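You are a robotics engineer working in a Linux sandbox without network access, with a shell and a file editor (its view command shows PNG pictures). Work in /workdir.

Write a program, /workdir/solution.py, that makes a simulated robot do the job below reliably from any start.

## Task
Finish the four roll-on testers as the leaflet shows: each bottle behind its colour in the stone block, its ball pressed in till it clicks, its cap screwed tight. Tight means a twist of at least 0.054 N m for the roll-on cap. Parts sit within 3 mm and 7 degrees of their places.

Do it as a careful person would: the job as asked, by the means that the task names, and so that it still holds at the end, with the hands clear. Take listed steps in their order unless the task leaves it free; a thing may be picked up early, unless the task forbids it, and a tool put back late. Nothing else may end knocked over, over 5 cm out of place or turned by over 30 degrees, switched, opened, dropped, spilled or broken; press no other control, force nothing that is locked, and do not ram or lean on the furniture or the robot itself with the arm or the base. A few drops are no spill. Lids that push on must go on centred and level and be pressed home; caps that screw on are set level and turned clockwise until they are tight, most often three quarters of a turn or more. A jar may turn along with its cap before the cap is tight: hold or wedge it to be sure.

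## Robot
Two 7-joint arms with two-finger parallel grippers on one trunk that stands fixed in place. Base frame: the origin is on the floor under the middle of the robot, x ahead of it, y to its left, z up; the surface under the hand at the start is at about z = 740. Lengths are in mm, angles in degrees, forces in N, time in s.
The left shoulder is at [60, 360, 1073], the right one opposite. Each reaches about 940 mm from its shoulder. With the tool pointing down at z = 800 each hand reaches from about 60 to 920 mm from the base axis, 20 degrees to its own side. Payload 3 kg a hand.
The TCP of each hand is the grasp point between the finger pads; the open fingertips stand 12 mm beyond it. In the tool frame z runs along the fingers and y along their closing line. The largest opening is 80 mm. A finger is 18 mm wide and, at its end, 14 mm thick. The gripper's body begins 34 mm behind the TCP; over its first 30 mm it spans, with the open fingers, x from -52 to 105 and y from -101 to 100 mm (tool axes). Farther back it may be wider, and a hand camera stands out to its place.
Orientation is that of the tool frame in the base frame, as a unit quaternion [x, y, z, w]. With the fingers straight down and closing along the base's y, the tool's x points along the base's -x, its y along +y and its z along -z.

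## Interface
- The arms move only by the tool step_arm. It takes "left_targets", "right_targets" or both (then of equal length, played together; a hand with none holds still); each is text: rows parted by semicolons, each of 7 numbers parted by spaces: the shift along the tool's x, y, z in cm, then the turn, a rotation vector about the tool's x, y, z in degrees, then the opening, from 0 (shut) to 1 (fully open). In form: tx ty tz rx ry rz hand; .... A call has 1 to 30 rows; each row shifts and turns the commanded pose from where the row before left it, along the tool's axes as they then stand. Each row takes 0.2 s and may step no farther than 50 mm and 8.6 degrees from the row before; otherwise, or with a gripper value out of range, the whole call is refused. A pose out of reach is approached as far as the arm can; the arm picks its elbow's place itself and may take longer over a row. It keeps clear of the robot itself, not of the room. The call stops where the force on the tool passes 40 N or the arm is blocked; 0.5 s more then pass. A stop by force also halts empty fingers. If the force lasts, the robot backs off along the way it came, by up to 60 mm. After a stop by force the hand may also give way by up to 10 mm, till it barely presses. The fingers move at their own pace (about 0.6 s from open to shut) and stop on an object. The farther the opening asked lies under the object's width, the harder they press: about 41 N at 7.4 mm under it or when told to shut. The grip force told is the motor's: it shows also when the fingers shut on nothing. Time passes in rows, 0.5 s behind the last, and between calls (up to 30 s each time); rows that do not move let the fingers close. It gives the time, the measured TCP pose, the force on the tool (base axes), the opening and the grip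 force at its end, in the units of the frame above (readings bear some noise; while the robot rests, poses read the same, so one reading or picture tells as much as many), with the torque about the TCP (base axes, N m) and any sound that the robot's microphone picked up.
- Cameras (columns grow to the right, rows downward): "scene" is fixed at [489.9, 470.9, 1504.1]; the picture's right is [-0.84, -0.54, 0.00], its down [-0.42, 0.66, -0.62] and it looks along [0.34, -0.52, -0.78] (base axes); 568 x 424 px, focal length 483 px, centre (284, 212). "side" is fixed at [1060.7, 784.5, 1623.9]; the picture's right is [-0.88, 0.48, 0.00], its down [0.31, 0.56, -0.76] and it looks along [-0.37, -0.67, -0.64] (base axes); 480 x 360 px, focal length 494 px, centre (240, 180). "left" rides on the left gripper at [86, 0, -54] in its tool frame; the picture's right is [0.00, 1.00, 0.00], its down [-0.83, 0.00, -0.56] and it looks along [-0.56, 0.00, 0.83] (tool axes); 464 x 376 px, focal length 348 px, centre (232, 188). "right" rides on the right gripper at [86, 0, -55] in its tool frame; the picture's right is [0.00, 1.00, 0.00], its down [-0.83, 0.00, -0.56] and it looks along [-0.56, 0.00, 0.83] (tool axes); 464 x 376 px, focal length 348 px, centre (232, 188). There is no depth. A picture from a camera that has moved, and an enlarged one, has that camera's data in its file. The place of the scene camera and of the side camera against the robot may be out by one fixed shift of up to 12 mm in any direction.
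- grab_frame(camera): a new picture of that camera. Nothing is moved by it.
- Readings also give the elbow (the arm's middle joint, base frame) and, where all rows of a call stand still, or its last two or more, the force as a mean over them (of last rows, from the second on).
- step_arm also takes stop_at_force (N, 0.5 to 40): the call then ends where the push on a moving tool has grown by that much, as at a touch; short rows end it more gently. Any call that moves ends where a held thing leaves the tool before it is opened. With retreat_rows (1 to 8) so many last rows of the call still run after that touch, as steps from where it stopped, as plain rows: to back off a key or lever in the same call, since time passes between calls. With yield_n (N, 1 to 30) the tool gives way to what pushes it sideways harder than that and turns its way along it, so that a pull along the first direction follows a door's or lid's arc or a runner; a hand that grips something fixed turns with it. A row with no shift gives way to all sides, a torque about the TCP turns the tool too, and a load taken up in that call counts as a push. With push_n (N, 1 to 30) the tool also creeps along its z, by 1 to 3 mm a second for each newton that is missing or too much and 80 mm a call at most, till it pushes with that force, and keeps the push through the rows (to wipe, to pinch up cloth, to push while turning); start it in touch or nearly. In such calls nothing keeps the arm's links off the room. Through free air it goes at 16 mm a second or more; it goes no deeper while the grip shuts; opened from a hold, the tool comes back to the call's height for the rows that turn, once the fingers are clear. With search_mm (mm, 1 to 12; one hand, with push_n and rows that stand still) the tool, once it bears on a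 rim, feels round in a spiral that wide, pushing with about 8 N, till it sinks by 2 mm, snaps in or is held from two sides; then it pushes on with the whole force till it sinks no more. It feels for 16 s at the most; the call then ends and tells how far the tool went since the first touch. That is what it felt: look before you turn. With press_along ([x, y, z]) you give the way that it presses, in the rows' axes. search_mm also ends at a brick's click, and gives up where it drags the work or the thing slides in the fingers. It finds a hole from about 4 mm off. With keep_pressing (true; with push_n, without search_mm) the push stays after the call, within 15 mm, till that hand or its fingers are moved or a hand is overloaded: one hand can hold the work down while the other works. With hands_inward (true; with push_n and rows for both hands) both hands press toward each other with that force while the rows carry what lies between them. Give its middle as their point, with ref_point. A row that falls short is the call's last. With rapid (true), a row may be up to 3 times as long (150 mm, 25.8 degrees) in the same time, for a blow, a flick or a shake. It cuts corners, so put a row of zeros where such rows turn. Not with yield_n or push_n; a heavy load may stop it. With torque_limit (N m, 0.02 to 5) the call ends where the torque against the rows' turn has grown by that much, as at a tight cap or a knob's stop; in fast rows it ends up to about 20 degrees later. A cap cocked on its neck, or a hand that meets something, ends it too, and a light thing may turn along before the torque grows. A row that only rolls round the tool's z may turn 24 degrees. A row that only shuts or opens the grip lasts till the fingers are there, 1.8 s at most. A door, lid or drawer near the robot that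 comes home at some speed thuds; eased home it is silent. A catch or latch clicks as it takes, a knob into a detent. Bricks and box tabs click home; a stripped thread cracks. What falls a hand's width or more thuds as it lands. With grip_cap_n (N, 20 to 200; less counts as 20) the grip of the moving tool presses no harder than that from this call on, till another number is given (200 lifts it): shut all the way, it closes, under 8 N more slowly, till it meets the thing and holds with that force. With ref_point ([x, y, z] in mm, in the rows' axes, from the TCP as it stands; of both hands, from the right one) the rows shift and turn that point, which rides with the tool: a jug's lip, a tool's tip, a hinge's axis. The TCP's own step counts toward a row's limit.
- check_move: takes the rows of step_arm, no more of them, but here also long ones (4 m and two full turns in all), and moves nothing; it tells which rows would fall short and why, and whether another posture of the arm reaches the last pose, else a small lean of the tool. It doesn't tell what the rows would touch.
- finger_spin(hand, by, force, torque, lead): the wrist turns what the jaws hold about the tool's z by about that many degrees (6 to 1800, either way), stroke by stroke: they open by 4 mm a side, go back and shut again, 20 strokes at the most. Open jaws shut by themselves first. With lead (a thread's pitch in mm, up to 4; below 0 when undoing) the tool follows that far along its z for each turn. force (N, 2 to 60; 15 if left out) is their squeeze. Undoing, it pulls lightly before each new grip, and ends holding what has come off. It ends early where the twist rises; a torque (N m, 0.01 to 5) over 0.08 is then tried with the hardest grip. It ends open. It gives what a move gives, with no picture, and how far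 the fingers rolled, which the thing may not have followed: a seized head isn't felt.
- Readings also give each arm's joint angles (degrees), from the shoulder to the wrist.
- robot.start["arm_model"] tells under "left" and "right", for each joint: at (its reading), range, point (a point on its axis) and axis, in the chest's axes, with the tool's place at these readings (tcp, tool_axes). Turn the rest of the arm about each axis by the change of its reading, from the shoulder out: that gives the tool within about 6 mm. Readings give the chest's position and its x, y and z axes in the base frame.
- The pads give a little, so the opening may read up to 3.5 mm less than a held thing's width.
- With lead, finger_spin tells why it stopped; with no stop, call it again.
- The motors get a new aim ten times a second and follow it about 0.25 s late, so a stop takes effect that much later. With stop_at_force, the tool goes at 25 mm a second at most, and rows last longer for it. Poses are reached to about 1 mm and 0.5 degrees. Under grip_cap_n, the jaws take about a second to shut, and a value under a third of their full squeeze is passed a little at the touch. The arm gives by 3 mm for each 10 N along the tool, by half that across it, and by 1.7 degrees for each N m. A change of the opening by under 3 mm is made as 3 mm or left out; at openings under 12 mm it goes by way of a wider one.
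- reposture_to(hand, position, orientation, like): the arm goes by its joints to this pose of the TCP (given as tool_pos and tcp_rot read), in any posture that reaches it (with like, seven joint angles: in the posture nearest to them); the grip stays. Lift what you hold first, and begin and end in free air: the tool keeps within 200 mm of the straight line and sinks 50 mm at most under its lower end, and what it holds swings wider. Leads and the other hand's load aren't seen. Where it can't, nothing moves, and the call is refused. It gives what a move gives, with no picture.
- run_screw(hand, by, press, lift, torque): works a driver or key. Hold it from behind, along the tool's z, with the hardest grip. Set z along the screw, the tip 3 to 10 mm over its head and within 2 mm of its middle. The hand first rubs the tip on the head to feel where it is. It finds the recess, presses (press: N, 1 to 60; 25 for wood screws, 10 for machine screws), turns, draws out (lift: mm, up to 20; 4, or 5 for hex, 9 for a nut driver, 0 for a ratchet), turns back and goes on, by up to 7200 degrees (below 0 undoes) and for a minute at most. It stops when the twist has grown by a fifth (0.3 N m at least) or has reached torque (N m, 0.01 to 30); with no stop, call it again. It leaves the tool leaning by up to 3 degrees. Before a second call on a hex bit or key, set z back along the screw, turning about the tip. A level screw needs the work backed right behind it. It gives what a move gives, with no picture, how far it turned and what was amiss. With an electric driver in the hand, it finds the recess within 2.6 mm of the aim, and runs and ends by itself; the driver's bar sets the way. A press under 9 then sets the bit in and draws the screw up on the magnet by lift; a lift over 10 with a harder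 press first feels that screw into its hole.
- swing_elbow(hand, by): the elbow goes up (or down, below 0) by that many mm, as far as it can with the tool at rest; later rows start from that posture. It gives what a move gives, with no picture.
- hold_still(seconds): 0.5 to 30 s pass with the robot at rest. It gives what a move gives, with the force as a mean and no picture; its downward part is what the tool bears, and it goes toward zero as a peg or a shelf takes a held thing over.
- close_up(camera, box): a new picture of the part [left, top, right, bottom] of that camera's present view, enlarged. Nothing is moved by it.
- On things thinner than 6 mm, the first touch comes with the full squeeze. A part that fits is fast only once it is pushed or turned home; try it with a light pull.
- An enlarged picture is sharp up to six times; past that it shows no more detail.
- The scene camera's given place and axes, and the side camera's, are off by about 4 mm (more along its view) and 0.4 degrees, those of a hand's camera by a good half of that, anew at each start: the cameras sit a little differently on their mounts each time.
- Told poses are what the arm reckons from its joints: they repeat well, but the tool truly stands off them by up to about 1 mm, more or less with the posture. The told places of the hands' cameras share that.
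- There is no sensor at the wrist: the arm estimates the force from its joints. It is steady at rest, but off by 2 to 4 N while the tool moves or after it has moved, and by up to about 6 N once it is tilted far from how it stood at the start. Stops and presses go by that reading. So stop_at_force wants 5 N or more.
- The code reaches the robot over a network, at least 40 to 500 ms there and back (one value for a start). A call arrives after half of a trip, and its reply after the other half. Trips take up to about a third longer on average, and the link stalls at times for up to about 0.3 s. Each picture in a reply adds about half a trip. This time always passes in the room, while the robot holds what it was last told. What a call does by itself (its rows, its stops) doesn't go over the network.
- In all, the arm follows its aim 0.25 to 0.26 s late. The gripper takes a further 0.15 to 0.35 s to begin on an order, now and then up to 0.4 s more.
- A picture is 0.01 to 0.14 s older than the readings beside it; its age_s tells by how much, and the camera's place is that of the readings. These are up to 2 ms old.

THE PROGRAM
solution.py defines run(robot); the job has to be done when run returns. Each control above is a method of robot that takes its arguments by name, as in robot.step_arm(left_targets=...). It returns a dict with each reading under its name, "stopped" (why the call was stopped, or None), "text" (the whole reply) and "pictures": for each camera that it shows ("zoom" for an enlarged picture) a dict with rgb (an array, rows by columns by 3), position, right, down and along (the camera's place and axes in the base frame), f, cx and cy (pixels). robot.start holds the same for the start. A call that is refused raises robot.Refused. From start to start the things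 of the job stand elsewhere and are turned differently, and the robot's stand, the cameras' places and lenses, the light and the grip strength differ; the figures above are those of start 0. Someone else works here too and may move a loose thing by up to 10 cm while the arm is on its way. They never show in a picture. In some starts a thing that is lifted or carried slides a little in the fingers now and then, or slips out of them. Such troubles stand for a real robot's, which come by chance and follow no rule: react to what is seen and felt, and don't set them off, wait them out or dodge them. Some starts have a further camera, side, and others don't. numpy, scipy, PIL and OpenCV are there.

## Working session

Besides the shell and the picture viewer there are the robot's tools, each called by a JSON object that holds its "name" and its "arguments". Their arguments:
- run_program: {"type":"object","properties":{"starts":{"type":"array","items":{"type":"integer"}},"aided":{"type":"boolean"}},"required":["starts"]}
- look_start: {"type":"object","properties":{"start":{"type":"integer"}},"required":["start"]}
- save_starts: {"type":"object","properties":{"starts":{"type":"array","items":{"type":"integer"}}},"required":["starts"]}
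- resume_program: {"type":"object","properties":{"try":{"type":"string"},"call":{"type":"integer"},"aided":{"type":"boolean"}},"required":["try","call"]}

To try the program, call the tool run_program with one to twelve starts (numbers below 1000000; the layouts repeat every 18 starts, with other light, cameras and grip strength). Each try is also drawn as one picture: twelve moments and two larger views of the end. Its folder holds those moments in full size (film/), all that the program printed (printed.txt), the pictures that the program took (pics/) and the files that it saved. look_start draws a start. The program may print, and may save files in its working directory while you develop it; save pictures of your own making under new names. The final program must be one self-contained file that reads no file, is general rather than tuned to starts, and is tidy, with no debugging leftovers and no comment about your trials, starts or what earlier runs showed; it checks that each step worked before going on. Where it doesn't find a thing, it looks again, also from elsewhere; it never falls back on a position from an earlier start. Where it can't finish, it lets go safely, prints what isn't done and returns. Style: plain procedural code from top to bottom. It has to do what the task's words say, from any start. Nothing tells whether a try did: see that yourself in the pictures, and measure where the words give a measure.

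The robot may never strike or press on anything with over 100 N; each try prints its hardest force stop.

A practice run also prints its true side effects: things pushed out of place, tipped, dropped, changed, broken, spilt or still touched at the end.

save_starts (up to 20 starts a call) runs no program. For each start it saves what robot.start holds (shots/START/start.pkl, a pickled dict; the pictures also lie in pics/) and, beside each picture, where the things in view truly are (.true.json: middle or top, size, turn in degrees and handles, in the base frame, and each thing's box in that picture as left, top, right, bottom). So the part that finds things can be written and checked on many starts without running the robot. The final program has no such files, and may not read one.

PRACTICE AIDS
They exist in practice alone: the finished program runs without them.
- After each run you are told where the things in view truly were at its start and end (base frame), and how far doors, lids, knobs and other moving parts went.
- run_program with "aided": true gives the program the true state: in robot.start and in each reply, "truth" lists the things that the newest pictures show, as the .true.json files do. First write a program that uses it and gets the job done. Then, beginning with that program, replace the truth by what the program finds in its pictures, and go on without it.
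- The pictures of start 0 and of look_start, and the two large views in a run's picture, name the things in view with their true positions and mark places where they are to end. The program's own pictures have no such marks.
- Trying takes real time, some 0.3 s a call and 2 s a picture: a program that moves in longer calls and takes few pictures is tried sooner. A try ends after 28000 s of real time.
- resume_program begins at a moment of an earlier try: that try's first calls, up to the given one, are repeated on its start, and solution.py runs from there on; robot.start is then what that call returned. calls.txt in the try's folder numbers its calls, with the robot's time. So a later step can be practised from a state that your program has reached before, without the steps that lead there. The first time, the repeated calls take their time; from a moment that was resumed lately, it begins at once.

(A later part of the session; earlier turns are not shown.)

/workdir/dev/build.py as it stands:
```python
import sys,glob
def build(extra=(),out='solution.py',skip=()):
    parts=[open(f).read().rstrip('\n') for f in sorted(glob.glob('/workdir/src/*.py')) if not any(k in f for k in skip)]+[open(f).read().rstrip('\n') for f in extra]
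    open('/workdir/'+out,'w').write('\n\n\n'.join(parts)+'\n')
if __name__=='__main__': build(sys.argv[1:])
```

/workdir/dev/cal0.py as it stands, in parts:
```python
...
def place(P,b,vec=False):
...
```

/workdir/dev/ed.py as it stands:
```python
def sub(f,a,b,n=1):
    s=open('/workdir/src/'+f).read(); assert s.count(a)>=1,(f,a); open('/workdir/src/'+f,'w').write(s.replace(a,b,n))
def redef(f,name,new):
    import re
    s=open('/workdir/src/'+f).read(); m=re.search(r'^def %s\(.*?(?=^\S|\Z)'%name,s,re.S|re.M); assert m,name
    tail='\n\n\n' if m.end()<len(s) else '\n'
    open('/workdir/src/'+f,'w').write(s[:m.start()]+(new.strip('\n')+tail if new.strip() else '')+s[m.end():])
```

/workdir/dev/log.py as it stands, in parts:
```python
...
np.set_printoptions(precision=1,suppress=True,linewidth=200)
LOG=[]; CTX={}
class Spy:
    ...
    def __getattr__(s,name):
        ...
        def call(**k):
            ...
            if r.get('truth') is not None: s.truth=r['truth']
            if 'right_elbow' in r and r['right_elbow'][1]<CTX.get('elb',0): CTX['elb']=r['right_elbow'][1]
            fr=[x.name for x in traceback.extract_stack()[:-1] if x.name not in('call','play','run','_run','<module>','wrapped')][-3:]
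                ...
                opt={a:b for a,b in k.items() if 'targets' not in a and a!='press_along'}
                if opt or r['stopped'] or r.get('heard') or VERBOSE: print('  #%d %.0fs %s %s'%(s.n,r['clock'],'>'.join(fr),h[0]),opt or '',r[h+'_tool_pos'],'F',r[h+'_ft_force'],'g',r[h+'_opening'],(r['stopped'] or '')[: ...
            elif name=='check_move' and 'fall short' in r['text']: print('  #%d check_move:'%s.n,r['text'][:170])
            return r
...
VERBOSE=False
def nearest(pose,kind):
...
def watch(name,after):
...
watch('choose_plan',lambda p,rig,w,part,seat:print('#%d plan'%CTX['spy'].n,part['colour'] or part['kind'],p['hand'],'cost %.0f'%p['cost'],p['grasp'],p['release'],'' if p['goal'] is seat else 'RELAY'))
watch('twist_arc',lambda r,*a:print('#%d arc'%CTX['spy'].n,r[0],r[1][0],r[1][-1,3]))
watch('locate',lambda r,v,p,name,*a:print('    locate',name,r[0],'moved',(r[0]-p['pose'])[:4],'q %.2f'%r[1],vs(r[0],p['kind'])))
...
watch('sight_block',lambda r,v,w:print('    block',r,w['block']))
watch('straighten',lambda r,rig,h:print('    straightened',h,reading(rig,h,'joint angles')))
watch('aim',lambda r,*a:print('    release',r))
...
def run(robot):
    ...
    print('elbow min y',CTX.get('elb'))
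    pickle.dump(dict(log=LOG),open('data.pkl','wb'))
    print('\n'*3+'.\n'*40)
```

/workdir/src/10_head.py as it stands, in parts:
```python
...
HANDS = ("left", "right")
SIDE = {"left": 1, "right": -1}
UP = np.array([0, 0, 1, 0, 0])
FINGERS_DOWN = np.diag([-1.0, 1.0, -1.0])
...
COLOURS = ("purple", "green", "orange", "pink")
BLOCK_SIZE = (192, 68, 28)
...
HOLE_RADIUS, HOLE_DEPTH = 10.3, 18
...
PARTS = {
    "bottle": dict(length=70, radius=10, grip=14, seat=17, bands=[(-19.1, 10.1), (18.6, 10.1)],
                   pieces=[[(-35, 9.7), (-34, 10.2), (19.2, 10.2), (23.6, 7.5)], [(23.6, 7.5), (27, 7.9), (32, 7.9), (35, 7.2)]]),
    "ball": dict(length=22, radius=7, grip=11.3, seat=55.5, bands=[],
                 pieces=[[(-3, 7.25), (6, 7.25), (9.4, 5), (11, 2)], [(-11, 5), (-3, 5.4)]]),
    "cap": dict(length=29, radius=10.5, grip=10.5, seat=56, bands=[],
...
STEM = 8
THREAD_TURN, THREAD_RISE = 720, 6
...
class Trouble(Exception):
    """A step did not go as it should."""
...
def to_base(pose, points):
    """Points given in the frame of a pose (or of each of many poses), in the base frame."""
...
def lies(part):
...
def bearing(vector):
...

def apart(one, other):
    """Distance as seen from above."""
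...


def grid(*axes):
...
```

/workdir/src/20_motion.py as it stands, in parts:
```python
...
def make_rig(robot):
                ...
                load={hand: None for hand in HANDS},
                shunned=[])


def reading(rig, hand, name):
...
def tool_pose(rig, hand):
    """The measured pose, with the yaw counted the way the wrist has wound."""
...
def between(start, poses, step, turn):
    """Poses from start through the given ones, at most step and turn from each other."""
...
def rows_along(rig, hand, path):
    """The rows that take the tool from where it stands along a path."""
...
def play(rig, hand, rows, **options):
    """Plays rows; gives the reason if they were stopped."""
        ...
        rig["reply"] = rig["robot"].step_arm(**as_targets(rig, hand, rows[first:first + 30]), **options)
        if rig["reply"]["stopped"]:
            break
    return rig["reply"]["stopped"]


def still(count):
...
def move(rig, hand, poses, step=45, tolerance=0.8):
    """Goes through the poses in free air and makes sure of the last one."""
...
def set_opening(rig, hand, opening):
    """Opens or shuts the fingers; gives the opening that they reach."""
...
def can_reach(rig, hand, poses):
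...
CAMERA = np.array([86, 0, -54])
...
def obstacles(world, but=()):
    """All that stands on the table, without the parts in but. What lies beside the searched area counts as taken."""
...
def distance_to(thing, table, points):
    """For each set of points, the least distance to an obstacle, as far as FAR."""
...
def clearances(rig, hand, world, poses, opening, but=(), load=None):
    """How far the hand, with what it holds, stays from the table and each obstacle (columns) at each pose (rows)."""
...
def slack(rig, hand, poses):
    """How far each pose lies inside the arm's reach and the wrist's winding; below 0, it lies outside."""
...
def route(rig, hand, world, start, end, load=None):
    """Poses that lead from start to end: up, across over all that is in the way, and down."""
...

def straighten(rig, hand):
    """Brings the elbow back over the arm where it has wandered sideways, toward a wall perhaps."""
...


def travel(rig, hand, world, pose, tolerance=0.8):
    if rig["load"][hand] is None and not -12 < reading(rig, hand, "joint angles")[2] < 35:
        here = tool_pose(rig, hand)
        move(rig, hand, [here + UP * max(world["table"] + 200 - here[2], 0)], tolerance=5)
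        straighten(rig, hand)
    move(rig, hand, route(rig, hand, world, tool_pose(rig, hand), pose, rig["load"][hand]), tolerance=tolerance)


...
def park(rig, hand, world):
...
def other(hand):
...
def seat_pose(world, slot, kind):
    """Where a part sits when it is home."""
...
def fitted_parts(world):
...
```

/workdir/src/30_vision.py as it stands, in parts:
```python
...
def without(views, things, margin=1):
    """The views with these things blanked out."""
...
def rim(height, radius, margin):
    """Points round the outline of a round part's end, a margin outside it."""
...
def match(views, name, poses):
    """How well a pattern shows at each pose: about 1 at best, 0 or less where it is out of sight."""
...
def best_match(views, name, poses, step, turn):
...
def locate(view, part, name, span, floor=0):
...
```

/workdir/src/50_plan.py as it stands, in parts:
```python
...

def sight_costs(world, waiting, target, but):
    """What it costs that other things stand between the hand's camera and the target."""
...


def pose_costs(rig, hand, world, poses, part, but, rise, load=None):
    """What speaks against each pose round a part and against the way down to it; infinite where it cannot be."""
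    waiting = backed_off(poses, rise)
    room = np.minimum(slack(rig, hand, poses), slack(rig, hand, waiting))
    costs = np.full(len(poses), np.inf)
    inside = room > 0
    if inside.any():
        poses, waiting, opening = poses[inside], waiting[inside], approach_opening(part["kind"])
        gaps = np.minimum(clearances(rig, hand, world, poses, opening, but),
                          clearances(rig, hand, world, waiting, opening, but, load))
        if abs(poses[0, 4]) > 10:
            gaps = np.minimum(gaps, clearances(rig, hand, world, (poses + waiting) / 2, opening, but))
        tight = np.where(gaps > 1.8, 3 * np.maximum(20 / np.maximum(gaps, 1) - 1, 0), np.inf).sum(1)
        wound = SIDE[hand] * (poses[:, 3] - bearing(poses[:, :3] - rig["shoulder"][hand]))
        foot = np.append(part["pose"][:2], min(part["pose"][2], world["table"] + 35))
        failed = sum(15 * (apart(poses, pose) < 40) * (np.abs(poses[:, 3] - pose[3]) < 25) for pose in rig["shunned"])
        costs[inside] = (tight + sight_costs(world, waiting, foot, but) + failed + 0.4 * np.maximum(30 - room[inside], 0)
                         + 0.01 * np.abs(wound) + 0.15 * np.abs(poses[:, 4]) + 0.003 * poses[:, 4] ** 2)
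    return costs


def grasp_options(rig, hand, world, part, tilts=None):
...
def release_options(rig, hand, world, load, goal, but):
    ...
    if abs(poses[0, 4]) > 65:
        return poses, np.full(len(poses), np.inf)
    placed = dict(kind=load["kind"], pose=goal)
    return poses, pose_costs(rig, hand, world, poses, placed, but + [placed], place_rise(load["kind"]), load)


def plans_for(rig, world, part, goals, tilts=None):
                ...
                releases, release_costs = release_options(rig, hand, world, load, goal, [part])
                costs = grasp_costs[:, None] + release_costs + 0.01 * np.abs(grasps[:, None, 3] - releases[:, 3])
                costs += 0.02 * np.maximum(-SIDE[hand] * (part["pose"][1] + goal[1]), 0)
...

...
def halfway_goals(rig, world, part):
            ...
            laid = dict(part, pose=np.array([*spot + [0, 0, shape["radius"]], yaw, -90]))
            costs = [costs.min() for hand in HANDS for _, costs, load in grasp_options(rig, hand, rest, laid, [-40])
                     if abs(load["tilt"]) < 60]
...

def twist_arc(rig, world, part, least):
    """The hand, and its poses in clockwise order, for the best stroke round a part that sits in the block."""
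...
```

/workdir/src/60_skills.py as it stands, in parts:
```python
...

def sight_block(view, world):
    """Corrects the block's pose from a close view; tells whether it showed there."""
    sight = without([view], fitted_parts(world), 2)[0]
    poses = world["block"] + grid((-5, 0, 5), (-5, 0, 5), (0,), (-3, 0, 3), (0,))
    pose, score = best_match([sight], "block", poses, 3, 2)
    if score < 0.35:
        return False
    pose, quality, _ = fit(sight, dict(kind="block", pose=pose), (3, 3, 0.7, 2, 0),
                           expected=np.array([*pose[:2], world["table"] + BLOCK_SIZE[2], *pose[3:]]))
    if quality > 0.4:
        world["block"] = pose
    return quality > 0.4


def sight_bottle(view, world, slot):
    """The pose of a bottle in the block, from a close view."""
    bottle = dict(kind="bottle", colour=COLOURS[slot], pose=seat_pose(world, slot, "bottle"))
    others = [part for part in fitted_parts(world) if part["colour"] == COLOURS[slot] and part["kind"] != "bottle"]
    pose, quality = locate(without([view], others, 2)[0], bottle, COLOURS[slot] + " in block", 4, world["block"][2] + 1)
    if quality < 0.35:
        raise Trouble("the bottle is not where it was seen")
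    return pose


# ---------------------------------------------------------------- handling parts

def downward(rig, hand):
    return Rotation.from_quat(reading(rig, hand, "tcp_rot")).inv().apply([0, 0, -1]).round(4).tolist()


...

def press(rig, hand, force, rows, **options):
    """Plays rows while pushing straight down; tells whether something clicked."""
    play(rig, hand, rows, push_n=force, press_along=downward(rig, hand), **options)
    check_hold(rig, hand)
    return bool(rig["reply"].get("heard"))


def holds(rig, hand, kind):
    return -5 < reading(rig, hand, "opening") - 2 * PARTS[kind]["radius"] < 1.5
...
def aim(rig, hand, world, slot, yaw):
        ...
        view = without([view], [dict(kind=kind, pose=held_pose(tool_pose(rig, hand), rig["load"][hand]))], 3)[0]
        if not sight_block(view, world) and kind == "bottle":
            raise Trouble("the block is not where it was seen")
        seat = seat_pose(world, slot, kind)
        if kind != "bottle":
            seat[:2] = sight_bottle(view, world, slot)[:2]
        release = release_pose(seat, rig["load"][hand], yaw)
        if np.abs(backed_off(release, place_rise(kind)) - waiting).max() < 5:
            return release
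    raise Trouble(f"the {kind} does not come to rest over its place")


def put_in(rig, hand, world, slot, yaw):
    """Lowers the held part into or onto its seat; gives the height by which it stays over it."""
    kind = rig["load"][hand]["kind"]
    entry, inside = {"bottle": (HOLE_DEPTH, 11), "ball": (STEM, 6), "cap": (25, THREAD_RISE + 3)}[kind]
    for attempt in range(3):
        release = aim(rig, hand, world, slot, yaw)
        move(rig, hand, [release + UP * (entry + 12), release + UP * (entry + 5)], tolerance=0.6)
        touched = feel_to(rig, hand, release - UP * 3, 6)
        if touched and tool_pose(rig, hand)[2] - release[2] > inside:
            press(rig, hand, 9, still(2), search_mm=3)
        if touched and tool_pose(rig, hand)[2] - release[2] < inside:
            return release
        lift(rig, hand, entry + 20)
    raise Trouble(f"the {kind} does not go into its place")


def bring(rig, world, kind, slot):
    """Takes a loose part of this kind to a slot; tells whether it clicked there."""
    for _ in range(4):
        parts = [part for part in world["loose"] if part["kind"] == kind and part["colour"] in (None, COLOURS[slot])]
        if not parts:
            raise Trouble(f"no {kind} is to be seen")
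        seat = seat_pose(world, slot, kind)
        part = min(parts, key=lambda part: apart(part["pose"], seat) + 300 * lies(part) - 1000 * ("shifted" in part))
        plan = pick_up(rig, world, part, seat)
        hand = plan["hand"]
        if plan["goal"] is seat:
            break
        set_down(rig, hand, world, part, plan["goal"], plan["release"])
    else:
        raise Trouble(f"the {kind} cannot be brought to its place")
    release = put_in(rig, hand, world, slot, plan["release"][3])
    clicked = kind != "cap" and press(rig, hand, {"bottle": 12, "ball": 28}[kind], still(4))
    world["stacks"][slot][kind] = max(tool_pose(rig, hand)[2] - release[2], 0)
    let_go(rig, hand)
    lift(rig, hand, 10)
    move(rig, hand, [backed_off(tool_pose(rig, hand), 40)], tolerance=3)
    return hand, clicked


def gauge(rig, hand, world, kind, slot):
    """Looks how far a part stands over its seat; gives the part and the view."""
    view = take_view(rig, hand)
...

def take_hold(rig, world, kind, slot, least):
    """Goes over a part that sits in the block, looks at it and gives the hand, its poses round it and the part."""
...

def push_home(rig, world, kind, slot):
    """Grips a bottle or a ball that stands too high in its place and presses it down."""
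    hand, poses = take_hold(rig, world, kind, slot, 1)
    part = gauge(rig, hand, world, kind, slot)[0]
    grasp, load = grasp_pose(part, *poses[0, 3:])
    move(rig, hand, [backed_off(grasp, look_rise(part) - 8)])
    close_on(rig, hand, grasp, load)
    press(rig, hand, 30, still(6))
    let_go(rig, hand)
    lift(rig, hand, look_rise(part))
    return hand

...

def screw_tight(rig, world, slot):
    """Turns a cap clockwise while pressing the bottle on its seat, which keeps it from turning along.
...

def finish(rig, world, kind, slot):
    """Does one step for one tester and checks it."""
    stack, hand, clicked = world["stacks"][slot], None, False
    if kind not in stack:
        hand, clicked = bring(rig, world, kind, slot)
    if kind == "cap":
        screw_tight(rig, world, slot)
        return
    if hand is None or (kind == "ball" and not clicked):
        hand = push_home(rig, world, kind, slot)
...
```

```bash
cd /workdir/dev; python3 - <<'E'
from ed import *
sub('20_motion.py','''                shunned=[])''','''                clicked=False, shunned=[])''')
sub('20_motion.py','''        if rig["reply"]["stopped"]:
            break''','''        rig["clicked"] |= bool(rig["reply"].get("heard"))
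        if rig["reply"]["stopped"]:
            break''')
redef('20_motion.py','straighten','''
def straighten(rig, hand, world):
    """Brings the elbow back over the arm where it has wandered sideways, toward a wall perhaps."""
    like, here = reading(rig, hand, "joint angles"), tool_pose(rig, hand)
    if -5 < like[2] < 40 or abs(here[4]) > 25 or rig["load"][hand] is not None:
        return
    if here[2] < world["table"] + 190:
        move(rig, hand, [here + UP * (world["table"] + 200 - here[2])], tolerance=5)
    like = reading(rig, hand, "joint angles")
    like[[0, 2]] += 1.5 * (like[2] - 15) * np.array([1, -1])
    try:
        rig["reply"] = rig["robot"].reposture_to(hand=hand, position=rig["reply"][f"{hand}_tool_pos"],
                                                 orientation=rig["reply"][f"{hand}_tcp_rot"], like=like.tolist())
    except rig["robot"].Refused:
        rig["reply"] = rig["robot"].swing_elbow(hand=hand, by=100)
''')
redef('20_motion.py','travel','''
def travel(rig, hand, world, pose, tolerance=0.8):
    straighten(rig, hand, world)
    move(rig, hand, route(rig, hand, world, tool_pose(rig, hand), pose, rig["load"][hand]), tolerance=tolerance)
''')
redef('50_plan.py','sight_costs','''
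def sight_costs(world, waiting, part, but):
    """What it costs that the hand's camera sees a part past other things, or too steeply to see its side."""
    foot = np.append(part["pose"][:2], min(part["pose"][2], world["table"] + 35))
    sights = to_base(waiting, CAMERA @ FINGERS_DOWN) - foot
    lines = foot + sights * np.linspace(0.2, 0.7, 8)[:, None]
    hidden = sum(0.8 * np.maximum(12 - distance_to(thing, world["table"], lines), 0) for thing in obstacles(world, but))
    return hidden + (not lies(part)) * np.maximum(elevation(sights[:, 0]) - 64, 0)
''')
sub('10_head.py','''def apart(''','''def elevation(vector):
    return np.degrees(np.arctan2(vector[..., 2], np.hypot(vector[..., 0], vector[..., 1])))


def apart(''')
redef('50_plan.py','pose_costs','''
def pose_costs(rig, hand, world, poses, part, but, rise, load=None):
    """What speaks against each pose round a part (infinite where it cannot be), and against the view from over it."""
    waiting = backed_off(poses, rise)
    room = np.minimum(slack(rig, hand, poses), slack(rig, hand, waiting))
    costs = np.full((2, len(poses)), np.inf)
    inside = room > 0
    if inside.any():
        poses, waiting, opening = poses[inside], waiting[inside], approach_opening(part["kind"])
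        gaps = np.minimum(clearances(rig, hand, world, poses, opening, but),
                          clearances(rig, hand, world, waiting, opening, but, load))
        if abs(poses[0, 4]) > 10:
            gaps = np.minimum(gaps, clearances(rig, hand, world, (poses + waiting) / 2, opening, but))
        tight = np.where(gaps > 1.8, 3 * np.maximum(20 / np.maximum(gaps, 1) - 1, 0), np.inf).sum(1)
        wound = SIDE[hand] * (poses[:, 3] - bearing(poses[:, :3] - rig["shoulder"][hand]))
        awkward = 0.4 * np.maximum(30 - room[inside], 0) + 0.01 * np.abs(wound)
        tilted = 0.15 * np.abs(poses[:, 4]) + 0.003 * poses[:, 4] ** 2
        failed = sum(12 * (apart(poses, pose) < 40) * (np.abs(poses[:, 3] - pose[3]) < 25) for pose in rig["shunned"])
        costs[:, inside] = tight + awkward + tilted, sight_costs(world, waiting, part, but) + failed
    return costs
''')
sub('50_plan.py','''        return poses, np.full(len(poses), np.inf)
''','''        return poses, np.full(len(poses), np.inf)
''')
sub('50_plan.py','''place_rise(load["kind"]), load)''','''place_rise(load["kind"]), load).sum(0)''')
sub('50_plan.py','''costs = grasp_costs[:, None] + release_costs + 0.01 * np.abs(grasps[:, None, 3] - releases[:, 3])''','''costs = grasp_costs.sum(0)[:, None] + release_costs + 0.01 * np.abs(grasps[:, None, 3] - releases[:, 3])''')
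sub('50_plan.py','''costs = [costs.min() for hand''','''costs = [costs[0].min() for hand''')
redef('50_plan.py','twist_arc','''
def best_arc(rig, world, part, counts):
    """Chooses an arc of so many poses round a part in the block.

    Gives the hand, the arc in clockwise order, and the pose over it with the best view."""
    arcs = []
    for hand in HANDS:
        far = apart(tool_pose(rig, hand), part["pose"]) > 150
        for poses, costs, _ in grasp_options(rig, hand, world, part):
            for count in counts:
                room, sight = np.lib.stride_tricks.sliding_window_view(costs, count, 1)
                totals = room.max(1) + sight.min(1) + 200 / count + 3 * far
                first = totals.argmin()
                look = backed_off(poses[first + sight[first].argmin()], look_rise(part))
                arcs.append((totals[first], hand, poses[first:first + count][::-1], look))
    for cost, hand, arc, look in sorted(arcs, key=lambda arc: arc[0])[:24:3]:
        if np.isfinite(cost):
            park(rig, other(hand), world)
            if can_reach(rig, hand, route(rig, hand, world, tool_pose(rig, hand), look) + [arc[0], arc[-1]]):
                return hand, arc, look
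    raise Trouble(f"no hand has room round the {part['kind']}")
''')
redef('60_skills.py','sight_block','''
def sight_block(view, world):
    """Corrects the block's pose from a close view; tells whether it showed there."""
    sight = without([view], fitted_parts(world), 2)[0]
    poses = world["block"] + grid((-5, 0, 5), (-5, 0, 5), (0,), (-3, 0, 3), (0,))
    pose, score = best_match([sight], "block", poses, 3, 2)
    if score < 0.35 or view["position"][2] < pose[2] + 85:
        return False
    pose, quality, _ = fit(sight, dict(kind="block", pose=pose), (3, 3, 0.7, 2, 0),
                           expected=np.array([*pose[:2], world["table"] + BLOCK_SIZE[2], *pose[3:]]))
    if quality > 0.4:
        world["block"] = pose
    return quality > 0.4
''')
redef('60_skills.py','sight_bottle','''
def sight_bottle(view, world, slot):
    """The pose of a bottle in the block, from a close view. A flat view is not trusted with its distance."""
    sight_block(view, world)
    seat = seat_pose(world, slot, "bottle")
    others = [part for part in fitted_parts(world) if part["colour"] == COLOURS[slot] and part["kind"] != "bottle"]
    pose, quality = locate(without([view], others, 2)[0], dict(kind="bottle", pose=seat), COLOURS[slot] + " in block",
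                           4, world["block"][2] + 1)
    if quality < 0.35:
        raise Trouble("the bottle is not where it was seen")
    sight = view["position"] - seat[:3]
    if elevation(sight) < 40:
        pose[:2] -= sight[:2] * ((pose - seat)[:2] @ sight[:2]) / (sight[:2] @ sight[:2])
    return pose
''')
redef('60_skills.py','press','''
def press(rig, hand, force, rows, **options):
    """Plays rows while pushing straight down, then eases the push off."""
    play(rig, hand, rows, push_n=force, press_along=downward(rig, hand), **options)
    if force > 10:
        play(rig, hand, still(5), push_n=1.5, press_along=downward(rig, hand))
    check_hold(rig, hand)
''')
sub('60_skills.py','''        if not sight_block(view, world) and kind == "bottle":
            raise Trouble("the block is not where it was seen")
        seat = seat_pose(world, slot, kind)
        if kind != "bottle":
            seat[:2] = sight_bottle(view, world, slot)[:2]
''','''        if kind != "bottle":
            seat[:2] = sight_bottle(view, world, slot)[:2]
        elif sight_block(view, world):
            seat = seat_pose(world, slot, kind)
        else:
            raise Trouble("the block is not where it was seen")
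''')
redef('60_skills.py','put_in','''
def put_in(rig, hand, world, slot, yaw):
    """Lowers the held part into or onto its seat, feeling round for the way in where it meets a rim."""
    kind = rig["load"][hand]["kind"]
    entry, inside = {"bottle": (HOLE_DEPTH, 11), "ball": (STEM, 5.5), "cap": (25, THREAD_RISE + 3)}[kind]
    for search in (3, 5, 7):
        release = aim(rig, hand, world, slot, yaw)
        move(rig, hand, [release + UP * (entry + 12), release + UP * (entry + 5)], tolerance=0.6)
        feel_to(rig, hand, release - UP * 5, 6)
        if tool_pose(rig, hand)[2] - release[2] > inside:
            press(rig, hand, 9, still(2), search_mm=search)
        if tool_pose(rig, hand)[2] - release[2] < inside:
            return
        lift(rig, hand, entry + 20)
    raise Trouble(f"the {kind} does not go into its place")
''')
redef('60_skills.py','bring','''
def bring(rig, world, kind, slot):
    """Takes a loose part of this kind to a slot and presses it in; gives the hand, which then stands over it."""
    for _ in range(4):
        parts = [part for part in world["loose"] if part["kind"] == kind and part["colour"] in (None, COLOURS[slot])]
        if not parts:
            raise Trouble(f"no {kind} is to be seen")
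        seat = seat_pose(world, slot, kind)
        part = min(parts, key=lambda part: apart(part["pose"], seat) + 300 * lies(part) - 1000 * ("shifted" in part))
        plan = pick_up(rig, world, part, seat)
        hand = plan["hand"]
        if plan["goal"] is seat:
            break
        set_down(rig, hand, world, part, plan["goal"], plan["release"])
    else:
        raise Trouble(f"the {kind} cannot be brought to its place")
    rig["clicked"] = False
    put_in(rig, hand, world, slot, plan["release"][3])
    world["stacks"][slot][kind] = THREAD_RISE if kind == "cap" else 0
    if kind != "cap":
        press(rig, hand, {"bottle": 12, "ball": 28}[kind], still(5))
    let_go(rig, hand)
    lift(rig, hand, 12)
    move(rig, hand, [backed_off(tool_pose(rig, hand), 38)], tolerance=3)
    return hand
''')
redef('60_skills.py','gauge','''
def sits_home(rig, hand, world, kind, slot):
    """Looks whether the bottle stands in its hole, or whether a ball that has clicked shows on it."""
    view = take_view(rig, hand)
    bottle = sight_bottle(view, world, slot)
    if kind == "bottle":
        return apart(bottle, seat_pose(world, slot, kind)) < 2.5
    ball = bottle + UP * (PARTS["ball"]["seat"] - PARTS["bottle"]["seat"])
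    return rig["clicked"] and match([view], "ball on bottle", ball[None])[0] > 0.5
''')
redef('60_skills.py','take_hold','''
def look_from(rig, hand, world, look, slot):
    """Takes the hand to a pose over a bottle in the block; gives the bottle's pose and the view."""
    travel(rig, hand, world, look, tolerance=2)
    view = take_view(rig, hand)
    return sight_bottle(view, world, slot), view


def tap(rig, hand, world, look, bottle, kind, force):
    """Presses shut fingertips on the top part of a tester; gives how far that stands over its seat."""
    top = bottle[2] + PARTS[kind]["seat"] - PARTS["bottle"]["seat"] + PARTS[kind]["length"] / 2
    touch = np.array([*bottle[:2], top + pad_drop(look[4]), *look[3:]])
    set_opening(rig, hand, 0)
    move(rig, hand, [touch + UP * 20], tolerance=1)
    touched = feel_to(rig, hand, touch - UP * 9, 5)
    if touched and force:
        press(rig, hand, force, still(6))
    rise = tool_pose(rig, hand)[2] - touch[2]
    rig["opening"][hand] = 0
    lift(rig, hand, 25)
    if not touched:
        raise Trouble(f"the {kind} is not in its place")
    return rise
''')
redef('60_skills.py','push_home','''
def push_home(rig, world, kind, slot):
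    """Presses a bottle or a ball down that may stand too high in its place."""
    part = dict(kind=kind, pose=seat_pose(world, slot, kind))
    hand, _, look = best_arc(rig, world, part, [1])
    rig["opening"][hand] = approach_opening(kind)
    bottle, _ = look_from(rig, hand, world, look, slot)
    rise = tap(rig, hand, world, look, bottle, kind, 30)
    if abs(rise) > 2.5:
        raise Trouble(f"the {kind} stands {rise:.1f} mm off its height")
''')
redef('60_skills.py','screw_tight','''
def turn_cap(rig, hand, arc, bottle, angle):
    """Turns a cap clockwise, stroke by stroke, while pressing its bottle on the seat to keep that from turning."""
    cap = dict(kind="cap", pose=bottle + UP * (PARTS["cap"]["seat"] - PARTS["bottle"]["seat"] + 1))
    grasp, load = grasp_pose(cap, *arc[0, 3:])
    strokes = int(np.ceil(angle / (arc[0, 3] - arc[-1, 3])))
    move(rig, hand, [backed_off(grasp, look_rise(cap) - 8)])
    for _ in range(strokes):
        close_on(rig, hand, grasp, load)
        start = tool_pose(rig, hand)
        press(rig, hand, 28, rows_along(rig, hand, between(start, [start - [0, 0, 0, angle / strokes, 0]], 10, 8)))
        if start[3] - tool_pose(rig, hand)[3] < angle / strokes - 10:
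            raise Trouble("the hand was held up while it turned the cap")
        let_go(rig, hand)
        move(rig, hand, [grasp + UP * 6], tolerance=2.5)
    lift(rig, hand, 25)


def screw_tight(rig, world, slot):
    """A cap is tight when it is down and a further turn drags the pressed bottle round with it."""
    part = dict(kind="cap", pose=seat_pose(world, slot, "cap"))
    hand, arc, look = best_arc(rig, world, part, range(4, 17))
    rig["opening"][hand] = approach_opening("cap")
    bottle, _ = look_from(rig, hand, world, look, slot)
    turn_cap(rig, hand, arc, bottle, THREAD_TURN)
    bottle, view = look_from(rig, hand, world, look, slot)
    for _ in range(6):
        before = label_shades(view, bottle)
        turn_cap(rig, hand, arc, bottle, 130)
        bottle, view = look_from(rig, hand, world, look, slot)
        if np.abs(label_shades(view, bottle) - before).sum() > 2.5:
            break
    else:
        raise Trouble("the cap does not come to a stop")
    rise = tap(rig, hand, world, look, bottle, "cap", 0)
    if rise > 2.5:
        raise Trouble(f"the cap stands {rise:.1f} mm too high")
''')
redef('60_skills.py','finish','''
def finish(rig, world, kind, slot):
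    """Does one step for one tester and checks it."""
    hand = None if kind in world["stacks"][slot] else bring(rig, world, kind, slot)
    if kind == "cap":
        screw_tight(rig, world, slot)
    elif hand is None or not sits_home(rig, hand, world, kind, slot):
        push_home(rig, world, kind, slot)
''')
sub('60_skills.py','''    rig["opening"][hand] = 0
    lift(rig, hand, 25)''','''    lift(rig, hand, 25)''')
sub('60_skills.py','def tap(rig, hand, world, look','def tap(rig, hand, look'); sub('60_skills.py','tap(rig, hand, world, look','tap(rig, hand, look',5)
s=open('log.py').read()
s=s.replace("watch('straighten',lambda r,rig,h:print('    straightened',h,reading(rig,h,'joint angles')))","")
s=s.replace("watch('twist_arc',lambda r,*a:print('#%d arc'%CTX['spy'].n,r[0],r[1][0],r[1][-1,3]))","watch('best_arc',lambda r,*a:print('#%d arc'%CTX['spy'].n,r[0],r[1][0],r[1][-1,3],'look',r[2][3]))")
import re
s=re.sub(r"watch\('gauge'.*\n","watch('sits_home',lambda r,rig,h,w,kind,slot:print('    sits_home',kind,slot,r))\nwatch('tap',lambda r,rig,h,look,b,kind,f:print('    tap',kind,'rise %.1f'%r,'tilt',look[4],'true z',(nearest(b+UP*39,kind) or {}).get('centre')))\n",s)
s=s.replace("CTX.get('elb',0): CTX['elb']=r['right_elbow'][1]","CTX.get('elb',(0,))[0]: CTX['elb']=r['right_elbow'][1],s.n")
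s=s.replace("            elif name=='check_move'","            elif name=='reposture_to': print('  #%d reposture'%s.n,k['hand'],np.array(k['like']),'->',r[k['hand']+'_joint angles'],r['stopped'] or '')\n            elif name=='check_move'")
s=s.replace("if opt or r['stopped'] or r.get('heard') or VERBOSE:","if (opt and k.get('push_n')!=1.5 and 'close_on' not in fr and 'turn_cap' not in fr) or r['stopped'] or r.get('heard') or VERBOSE:")
s=s.replace("    pickle.dump(","    print('calls',spy.n)\n    pickle.dump(")
s=s.replace("'.\\n'*40","'.\\n'*1000")
open('log.py','w').write(s)
E
cd ..; python3 dev/build.py dev/tw.py dev/log.py; python3 -c "import solution"; grep -n "pads\|\*1000" dev/log.py
```

```text
62:    print('\n'*3+'.\n'*1000)
```

```bash
cd /workdir; python3 - <<'E'
s=open('dev/log.py').read()
s=s.replace("    print('\\n'*3+'.\\n'*1000)","    print('-'*2600); print(*TROUBLES[-6:],sep='\\n')")
s=s.replace("LOG=[]; CTX={}","""LOG=[]; CTX={}; TROUBLES=[]
_print=print
def print(*a,**k):
    if a and isinstance(a[0],str) and (' tester, ' in a[0] or a[0].startswith(('Not done','All four','while'))) and 'sep' not in k: TROUBLES.append('#%d %s'%(CTX['spy'].n,a[0][:110]))
    _print(*a,**k)""")
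open('dev/log.py','w').write(s)
E
python3 dev/build.py dev/tw.py dev/log.py; python3 -c "import solution"
```

```text
(no output)
```

{"name": "run_program", "arguments": {"starts": [3,0,1,6,8,12], "aided": true}}

```text
start 3: the program ran to its end; ended at 1219 s after 733 calls; force stops 0; side effects: none; picture: runs/020_start3/film.png
truly, at the start (base frame, mm): stone tester block middle [572.0, 5.0, 754.0], turned 4.0 degrees; lavender roll-on bottle middle [638.0, 323.0, 775.0], turned -96.0 degrees; mint roll-on bottle middle [650.0, 110.0, 775.0], turned -90.0 degrees; calendula roll-on bottle middle [520.0, 137.0, 775.0], turned -43.0 degrees; rose roll-on bottle middle [658.0, 240.0, 775.0], turned 67.0 degrees; roller ball middle [683.0, -74.0, 765.0], turned -92.0 degrees; roll-on cap middle [619.0, -103.0, 754.0], turned -68.0 degrees; roller ball middle [682.0, -119.0, 765.0], turned -92.0 degrees; roll-on cap middle [577.0, -96.0, 754.0], turned -96.0 degrees; roller ball middle [681.0, -164.0, 765.0], turned -92.0 degrees; roll-on cap middle [495.0, -130.0, 754.0], turned -100.0 degrees; roller ball middle [679.0, -209.0, 765.0], turned -92.0 degrees; roll-on cap middle [540.0, -208.0, 750.0], turned -110.0 degrees; roller ball holder middle [681.0, -141.0, 751.0], turned -92.0 degrees; roll-on tester leaflet middle [853.0, 77.0, 873.0], turned -96.0 degrees
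truly, at the end (base frame, mm): stone tester block middle [572.0, 6.0, 754.0], turned 4.0 degrees; lavender roll-on bottle middle [502.0, 11.0, 785.0], turned 157.0 degrees; mint roll-on bottle middle [456.0, -305.0, 750.0], turned -158.0 degrees; calendula roll-on bottle middle [594.0, 18.0, 785.0], turned -157.0 degrees; rose roll-on bottle middle [640.0, 21.0, 785.0], turned -60.0 degrees; roll-on cap middle [471.0, -344.0, 750.0], turned -160.0 degrees; roll-on cap middle [502.0, 11.0, 824.0], turned 51.0 degrees; roll-on cap middle [594.0, 18.0, 824.0], turned -20.0 degrees; roll-on cap middle [640.0, 21.0, 824.0], turned -68.0 degrees; sage spray bottle middle [530.0, 561.0, 786.0], turned -90.0 degrees; nettle dropper bottle middle [596.0, 561.0, 791.0], turned -112.0 degrees; cayenne pill bottle middle [530.0, 627.0, 775.0], turned -101.0 degrees; ginger pill bottle middle [662.0, 561.0, 775.0], turned -79.0 degrees; hawthorn spray bottle middle [596.0, 627.0, 786.0], turned -68.0 degrees
----------------------------------------------------------------------------------------------------------------------------------------------------------------------------------------------------------------------------------------------------------------------------------------------------------------------------------------------------------------------------------------------------------------------------------------------------------------------------------------------------------------------------------------------------------------------------------------------------------------------------------------------------------------------------------------------------------------------------------------------------------------------------------------------------------------------------------------------------------------------------------------------------------------------------------------------------------------------------------------------------------------------------------------------------------------------------------------------------------------------------------------------------------------------------------------------------------------------------------------------------------------------------------------------------------------------------------------------------------------------------------------------------------------------------------------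----------------------------------------------------------------------------------------------------------------------------------------------------------------------------------------------------------------------------------------------------------------------------------------------------------------------------------------------------------------------------------------------------------------------------------------------------------------------------------------------------------------------------------------------------------------------------------------------------------------------------------------------------------------------------------------------------------------------------------------------------------------------------------------------------------------------
#359 green tester, cap: the bottle is not where it was seen
#389 green tester, cap: the bottle is not where it was seen
#425 green tester, cap: the bottle is not where it was seen
#462 green tester, cap: the bottle is not where it was seen
#498 green tester, cap: the bottle is not where it was seen
#733 Not done: green cap

start 0: the program ran to its end; ended at 1438 s after 956 calls; force stops 1, the hardest at 40 N; side effects: none; picture: runs/020_start0/film.png
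truly, at the start (base frame, mm): stone tester block middle [747.0, -18.0, 754.0], turned 163.0 degrees; lavender roll-on bottle middle [591.0, 225.0, 775.0], turned -124.0 degrees; mint roll-on bottle middle [668.0, 86.0, 775.0], turned 167.0 degrees; calendula roll-on bottle middle [820.0, 174.0, 775.0], turned -43.0 degrees; rose roll-on bottle middle [677.0, 146.0, 775.0], turned -85.0 degrees; roller ball middle [794.0, -127.0, 765.0], turned -95.0 degrees; roll-on cap middle [729.0, -119.0, 754.0], turned -89.0 degrees; roller ball middle [790.0, -172.0, 765.0], turned -95.0 degrees; roll-on cap middle [715.0, -171.0, 754.0], turned -114.0 degrees; roller ball middle [786.0, -217.0, 765.0], turned -95.0 degrees; roll-on cap middle [602.0, 21.0, 750.0], turned -34.0 degrees; roller ball middle [783.0, -262.0, 765.0], turned -95.0 degrees; roll-on cap middle [575.0, -85.0, 750.0], turned -116.0 degrees; roller ball holder middle [788.0, -194.0, 751.0], turned -95.0 degrees
truly, at the end (base frame, mm): stone tester block middle [747.0, -17.0, 754.0], turned 163.0 degrees; lavender roll-on bottle middle [810.0, -46.0, 785.0], turned 109.0 degrees; mint roll-on bottle middle [452.0, -98.0, 750.0], turned -45.0 degrees; calendula roll-on bottle middle [721.0, -20.0, 785.0], turned -39.0 degrees; rose roll-on bottle middle [677.0, -7.0, 785.0], turned -84.0 degrees; roller ball middle [810.0, -46.0, 823.0], turned 94.0 degrees; roll-on cap middle [810.0, -46.0, 824.0], turned 85.0 degrees; roller ball middle [479.0, -71.0, 750.0], turned 134.0 degrees; roll-on cap middle [480.0, -69.0, 750.0], turned 136.0 degrees; roller ball middle [721.0, -20.0, 823.0], turned -121.0 degrees; roll-on cap middle [505.0, -243.0, 750.0], turned -90.0 degrees; roller ball middle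 [677.0, -7.0, 823.0], turned -94.0 degrees; roll-on cap middle [530.0, 257.0, 750.0], turned 90.0 degrees; roller ball holder middle [788.0, -194.0, 751.0], turned -95.0 degrees
-------------------------------------------------------------------------------------------------------------------------------------------------------------------------------------------------------------------------------------------------------------------------------------------------------------------------------------------------------------------------------------------------------------------------------------------------------------------------------------------------------------------------------------------------------------------------------------------------------------------------------------------------------------------------------------------------------------------------------------------------------------------------------------------------------------------------------------------------------------------------------------------------------------------------------------------------------------------------------------------------------------------------------------------------------------------------------------------------------------------------------------------------------------------------------------------------------------------------------------------------------------------------------------------------------------------------------------------------------------------------------------------------------------------------------------------------------------------------------------------------------------------------------------------------------------------------------------------------------------------------------------------------------------------------------------------------------------------------------------------------------------------------------------------------------------------------------------------------------------------------------------------------------------------------------------------------------------------------------------------------------------------------------------------------------------------
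#821 pink tester, cap: the bottle is not where it was seen
#857 pink tester, cap: the right arm was stopped: stopped in row 4 (right hand): the held thing left the tool; the 
#909 pink tester, cap: the cap does not go into its place
#947 pink tester, cap: the right arm was stopped: stopped in row 11 (right hand): the arm was blocked (forearm on s
#956 while clearing the hands: the right arm was stopped: stopped in row 6 (right hand): the force on the tool pass
#956 Not done: green cap, orange cap, pink cap

start 1: the program ran to its end; ended at 1553 s after 867 calls; force stops 0; side effects: none; picture: runs/020_start1/film.png
truly, at the start (base frame, mm): stone tester block middle [611.0, 34.0, 754.0], turned 65.0 degrees; lavender roll-on bottle middle [487.0, 150.0, 775.0], turned -132.0 degrees; mint roll-on bottle middle [681.0, 226.0, 775.0], turned -98.0 degrees; calendula roll-on bottle middle [539.0, 206.0, 775.0], turned 115.0 degrees; rose roll-on bottle middle [630.0, 212.0, 775.0], turned -50.0 degrees; roller ball middle [680.0, -151.0, 765.0], turned -86.0 degrees; roll-on cap middle [545.0, -102.0, 754.0], turned -96.0 degrees; roller ball middle [683.0, -196.0, 765.0], turned -86.0 degrees; roll-on cap middle [651.0, -98.0, 754.0], turned -78.0 degrees; roller ball middle [685.0, -241.0, 765.0], turned -86.0 degrees; roll-on cap middle [504.0, -39.0, 750.0], turned -6.0 degrees; roller ball middle [688.0, -286.0, 765.0], turned -86.0 degrees; roll-on cap middle [598.0, -153.0, 750.0], turned -62.0 degrees; roll-on tester leaflet middle [827.0, 85.0, 873.0], turned -90.0 degrees; roller ball holder middle [684.0, -219.0, 751.0], turned -86.0 degrees
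truly, at the end (base frame, mm): stone tester block middle [611.0, 34.0, 754.0], turned 65.0 degrees; lavender roll-on bottle middle [572.0, -24.0, 785.0], turned 110.0 degrees; mint roll-on bottle middle [592.0, 17.0, 785.0], turned -26.0 degrees; calendula roll-on bottle middle [444.0, 437.0, 750.0], turned -53.0 degrees; rose roll-on bottle middle [631.0, 101.0, 785.0], turned 172.0 degrees; roller ball middle [572.0, -24.0, 823.0], turned 139.0 degrees; roll-on cap middle [572.0, -24.0, 824.0], turned 145.0 degrees; roller ball middle [592.0, 17.0, 823.0], turned 60.0 degrees; roll-on cap middle [592.0, 17.0, 824.0], turned 53.0 degrees; roller ball middle [475.0, 459.0, 750.0], turned -55.0 degrees; roll-on cap middle [476.0, 460.0, 750.0], turned 125.0 degrees; roller ball middle [631.0, 101.0, 823.0], turned 180.0 degrees; roll-on cap middle [631.0, 101.0, 824.0], turned 39.0 degrees; roller ball holder middle [684.0, -219.0, 751.0], turned -86.0 degrees
-----------------------------------------------------------------------------------------------------------------------------------------------------------------------------------------------------------------------------------------------------------------------------------------------------------------------------------------------------------------------------------------------------------------------------------------------------------------------------------------------------------------------------------------------------------------------------------------------------------------------------------------------------------------------------------------------------------------------------------------------------------------------------------------------------------------------------------------------------------------------------------------------------------------------------------------------------------------------------------------------------------------------------------------------------------------------------------------------------------------------------------------------------------------------------------------------------------------------------------------------------------------------------------------------------------------------------------------------------------------------------------------------------------------------------------------------------------------------------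---------------------------------------------------------------------------------------------------------------------------------------------------------------------------------------------------------------------------------------------------------------------------------------------------------------------------------------------------------------------------------------------------------------------------------------------------------------------------------------------------------------------------------------------------------------------------------------------------------------------------------------------------------------------------------------------------------------------------------------------------------------------------------------------
#672 orange tester, cap: no hand has room to take the cap
#713 orange tester, cap: the bottle is not where it was seen
#740 pink tester, cap: no hand has room to take the cap
#758 pink tester, cap: no hand has room to take the cap
#777 pink tester, cap: no hand has room to take the cap
#867 Not done: orange cap

start 6: the program ran to its end; ended at 1368 s after 799 calls; force stops 0; side effects: none; picture: runs/020_start6/film.png
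truly, at the start (base frame, mm): stone tester block middle [588.0, 26.0, 754.0], turned -68.0 degrees; lavender roll-on bottle middle [468.0, 246.0, 775.0], turned -152.0 degrees; mint roll-on bottle middle [678.0, 199.0, 775.0], turned -123.0 degrees; calendula roll-on bottle middle [589.0, 158.0, 775.0], turned -95.0 degrees; rose roll-on bottle middle [559.0, 237.0, 775.0], turned -38.0 degrees; roller ball middle [697.0, -76.0, 765.0], turned -84.0 degrees; roll-on cap middle [513.0, -119.0, 754.0], turned -90.0 degrees; roller ball middle [701.0, -120.0, 765.0], turned -84.0 degrees; roll-on cap middle [511.0, -187.0, 750.0], turned 3.0 degrees; roller ball middle [706.0, -165.0, 765.0], turned -84.0 degrees; roll-on cap middle [443.0, -97.0, 750.0], turned -106.0 degrees; roller ball middle [711.0, -210.0, 765.0], turned -84.0 degrees; roll-on cap middle [560.0, -221.0, 754.0], turned -115.0 degrees; roller ball holder middle [704.0, -143.0, 751.0], turned -84.0 degrees; roll-on tester leaflet middle [862.0, 79.0, 873.0], turned -94.0 degrees; sage spray bottle middle [530.0, 561.0, 786.0], turned -90.0 degrees
truly, at the end (base frame, mm): stone tester block middle [588.0, 26.0, 754.0], turned -68.0 degrees; lavender roll-on bottle middle [572.0, 94.0, 785.0], turned 54.0 degrees; mint roll-on bottle middle [588.0, 51.0, 785.0], turned 173.0 degrees; calendula roll-on bottle middle [471.0, 407.0, 750.0], turned -47.0 degrees; rose roll-on bottle middle [623.0, -34.0, 785.0], turned 165.0 degrees; roll-on cap middle [572.0, 94.0, 824.0], turned 147.0 degrees; roll-on cap middle [623.0, -34.0, 824.0], turned 145.0 degrees; roll-on cap middle [501.0, 435.0, 750.0], turned 133.0 degrees; roller ball middle [623.0, -34.0, 823.0], turned 104.0 degrees; roll-on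 cap middle [588.0, 51.0, 824.0], turned 167.0 degrees; sage spray bottle middle [530.0, 561.0, 786.0], turned -90.0 degrees; nettle dropper bottle middle [596.0, 561.0, 791.0], turned -112.0 degrees; ginger pill bottle middle [662.0, 561.0, 775.0], turned -79.0 degrees
------------------------------------------------------------------------------------------------------------------------------------------------------------------------------------------------------------------------------------------------------------------------------------------------------------------------------------------------------------------------------------------------------------------------------------------------------------------------------------------------------------------------------------------------------------------------------------------------------------------------------------------------------------------------------------------------------------------------------------------------------------------------------------------------------------------------------------------------------------------------------------------------------------------------------------------------------------------------------------------------------------------------------------------------------------------------------------------------------------------------------------------------------------------------------------------------------------------------------------------------------------------------------------------------------------------------------------------------------------------------------------------------------------------------------------------------------------------------------------------------------------------------------------------------------------------------------------------------------------------------------------------------------------------------------------------------------------------------------------------------------------------------------------------------------------------------------------------------------------------------------------------------------------------------------------------------------------------------------------------------------------------------------------------------------------------------------------------------------------------------------------------
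#560 orange tester, cap: the bottle is not where it was seen
#597 orange tester, cap: the bottle is not where it was seen
#635 orange tester, cap: the bottle is not where it was seen
#669 pink tester, cap: the right arm was stopped: stopped in row 21 (right hand): the arm was blocked (forearm on s
#704 pink tester, cap: the right arm was stopped: stopped in row 19 (right hand): the arm was blocked; the commande
#799 Not done: orange cap

start 8: the program ran to its end; ended at 997 s after 601 calls; force stops 0; side effects: none; picture: runs/020_start8/film.png
truly, at the start (base frame, mm): stone tester block middle [642.0, 87.0, 754.0], turned -142.0 degrees; lavender roll-on bottle middle [621.0, 245.0, 775.0], turned -167.0 degrees; mint roll-on bottle middle [688.0, 224.0, 775.0], turned 177.0 degrees; calendula roll-on bottle middle [578.0, 227.0, 775.0], turned -66.0 degrees; rose roll-on bottle middle [746.0, 213.0, 775.0], turned -63.0 degrees; roller ball middle [734.0, -144.0, 765.0], turned -90.0 degrees; roll-on cap middle [577.0, -64.0, 754.0], turned -126.0 degrees; roller ball middle [734.0, -189.0, 765.0], turned -90.0 degrees; roll-on cap middle [573.0, -159.0, 754.0], turned -87.0 degrees; roller ball middle [733.0, -234.0, 765.0], turned -90.0 degrees; roll-on cap middle [517.0, -46.0, 750.0], turned -21.0 degrees; roller ball middle [733.0, -279.0, 765.0], turned -90.0 degrees; roll-on cap middle [615.0, -165.0, 754.0], turned -82.0 degrees; roller ball holder middle [733.0, -212.0, 751.0], turned -90.0 degrees; sage spray bottle middle [580.0, 561.0, 786.0], turned -90.0 degrees; nettle dropper bottle middle [646.0, 561.0, 791.0], turned -112.0 degrees
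truly, at the end (base frame, mm): stone tester block middle [642.0, 88.0, 754.0], turned -142.0 degrees; lavender roll-on bottle middle [702.0, 123.0, 785.0], turned 15.0 degrees; mint roll-on bottle middle [665.0, 94.0, 785.0], turned -158.0 degrees; calendula roll-on bottle middle [630.0, 66.0, 785.0], turned -138.0 degrees; rose roll-on bottle middle [594.0, 37.0, 785.0], turned -44.0 degrees; roller ball middle [702.0, 123.0, 823.0], turned -162.0 degrees; roll-on cap middle [702.0, 123.0, 824.0], turned -168.0 degrees; roller ball middle [665.0, 94.0, 823.0], turned -109.0 degrees; roll-on cap middle [630.0, 66.0, 824.0], turned 170.0 degrees; roller ball middle [630.0, 66.0, 823.0], turned 169.0 degrees; roll-on cap middle [594.0, 37.0, 824.0], turned -167.0 degrees; roller ball middle [594.0, 37.0, 823.0], turned -71.0 degrees; roll-on cap middle [665.0, 94.0, 824.0], turned -118.0 degrees; sage spray bottle middle [580.0, 561.0, 786.0], turned -90.0 degrees; nettle dropper bottle middle [646.0, 561.0, 791.0], turned -112.0 degrees; cayenne pill bottle middle [580.0, 627.0, 775.0], turned -101.0 degrees
----------------------------------------------------------------------------------------------------------------------------------------------------------------------------------------------------------------------------------------------------------------------------------------------------------------------------------------------------------------------------------------------------------------------------------------------------------------------------------------------------------------------------------------------------------------------------------------------------------------------------------------------------------------------------------------------------------------------------------------------------------------------------------------------------------------------------------------------------------------------------------------------------------------------------------------------------------------------------------------------------------------------------------------------------------------------------------------------------------------------------------------------------------------------------------------------------------------------------------------------------------------------------------------------------------------------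-----------------------------------------------------------------------------------------------------------------------------------------------------------------------------------------------------------------------------------------------------------------------------------------------------------------------------------------------------------------------------------------------------------------------------------------------------------------------------------------------------------------------------------------------------------------------------------------------------------------------------------------------------------------------------------------------------------------------------------------------------------------------------------------------------------------------------------------------------------------------------------------------------------------------------------------------------------------------------------------------------------------------------------------------------------------------------------------------------------------------------------------------------------------------------------------------------------------------------------------
#601 All four testers are finished.

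start 12: the program ran to its end; ended at 1241 s after 660 calls; force stops 0; side effects: none; picture: runs/020_start12/film.png
truly, at the start (base frame, mm): stone tester block middle [695.0, 102.0, 754.0], turned -4.0 degrees; lavender roll-on bottle middle [616.0, 245.0, 775.0], turned -108.0 degrees; mint roll-on bottle middle [725.0, 223.0, 775.0], turned -119.0 degrees; calendula roll-on bottle middle [621.0, 202.0, 775.0], turned -46.0 degrees; rose roll-on bottle middle [742.0, 305.0, 775.0], turned -70.0 degrees; roller ball middle [784.0, -143.0, 765.0], turned -121.0 degrees; roll-on cap middle [691.0, -31.0, 750.0], turned -9.0 degrees; roller ball middle [761.0, -181.0, 765.0], turned -121.0 degrees; roll-on cap middle [539.0, -62.0, 754.0], turned -65.0 degrees; roller ball middle [738.0, -220.0, 765.0], turned -121.0 degrees; roll-on cap middle [601.0, -84.0, 754.0], turned -126.0 degrees; roller ball middle [715.0, -259.0, 765.0], turned -121.0 degrees; roll-on cap middle [438.0, -79.0, 754.0], turned -112.0 degrees; roller ball holder middle [749.0, -201.0, 751.0], turned -121.0 degrees; roll-on tester leaflet middle [921.0, 118.0, 873.0], turned -91.0 degrees
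truly, at the end (base frame, mm): stone tester block middle [694.0, 103.0, 754.0], turned -5.0 degrees; lavender roll-on bottle middle [625.0, 120.0, 785.0], turned 139.0 degrees; mint roll-on bottle middle [671.0, 116.0, 785.0], turned 23.0 degrees; calendula roll-on bottle middle [717.0, 112.0, 785.0], turned -94.0 degrees; rose roll-on bottle middle [763.0, 108.0, 785.0], turned 158.0 degrees; roll-on cap middle [763.0, 108.0, 824.0], turned 48.0 degrees; roll-on cap middle [625.0, 120.0, 824.0], turned 178.0 degrees; roll-on cap middle [671.0, 116.0, 824.0], turned 73.0 degrees; roll-on cap middle [717.0, 112.0, 824.0], turned -160.0 degrees
----------------------------------------------------------------------------------------------------------------------------------------------------------------------------------------------------------------------------------------------------------------------------------------------------------------------------------------------------------------------------------------------------------------------------------------------------------------------------------------------------------------------------------------------------------------------------------------------------------------------------------------------------------------------------------------------------------------------------------------------------------------------------------------------------------------------------------------------------------------------------------------------------------------------------------------------------------------------------------------------------------------------------------------------------------------------------------------------------------------------------------------------------------------------------------------------------------------------------------------------------------------------------------------------------------------------------------------------------------------------------------------------------------------------------------------------------------------------------------------------------------------------------------------------------------------------------------------------------------------------------------------------------------------------------------------------------------------------------------------------------------------------------------------------------------------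---------------------------------------------------------------------------------------------------------------------------------------------------------------------------------------------------------------------------------------------------------------------------------------------------------------------------------------------------------------------------------------------------------------------------------------------------------------------------------------------------------------------------------------------------------------------------------------------------------------------------------------------------------------------------------------
#519 pink tester, cap: the cap is not where it was seen
#660 All four testers are finished.
```

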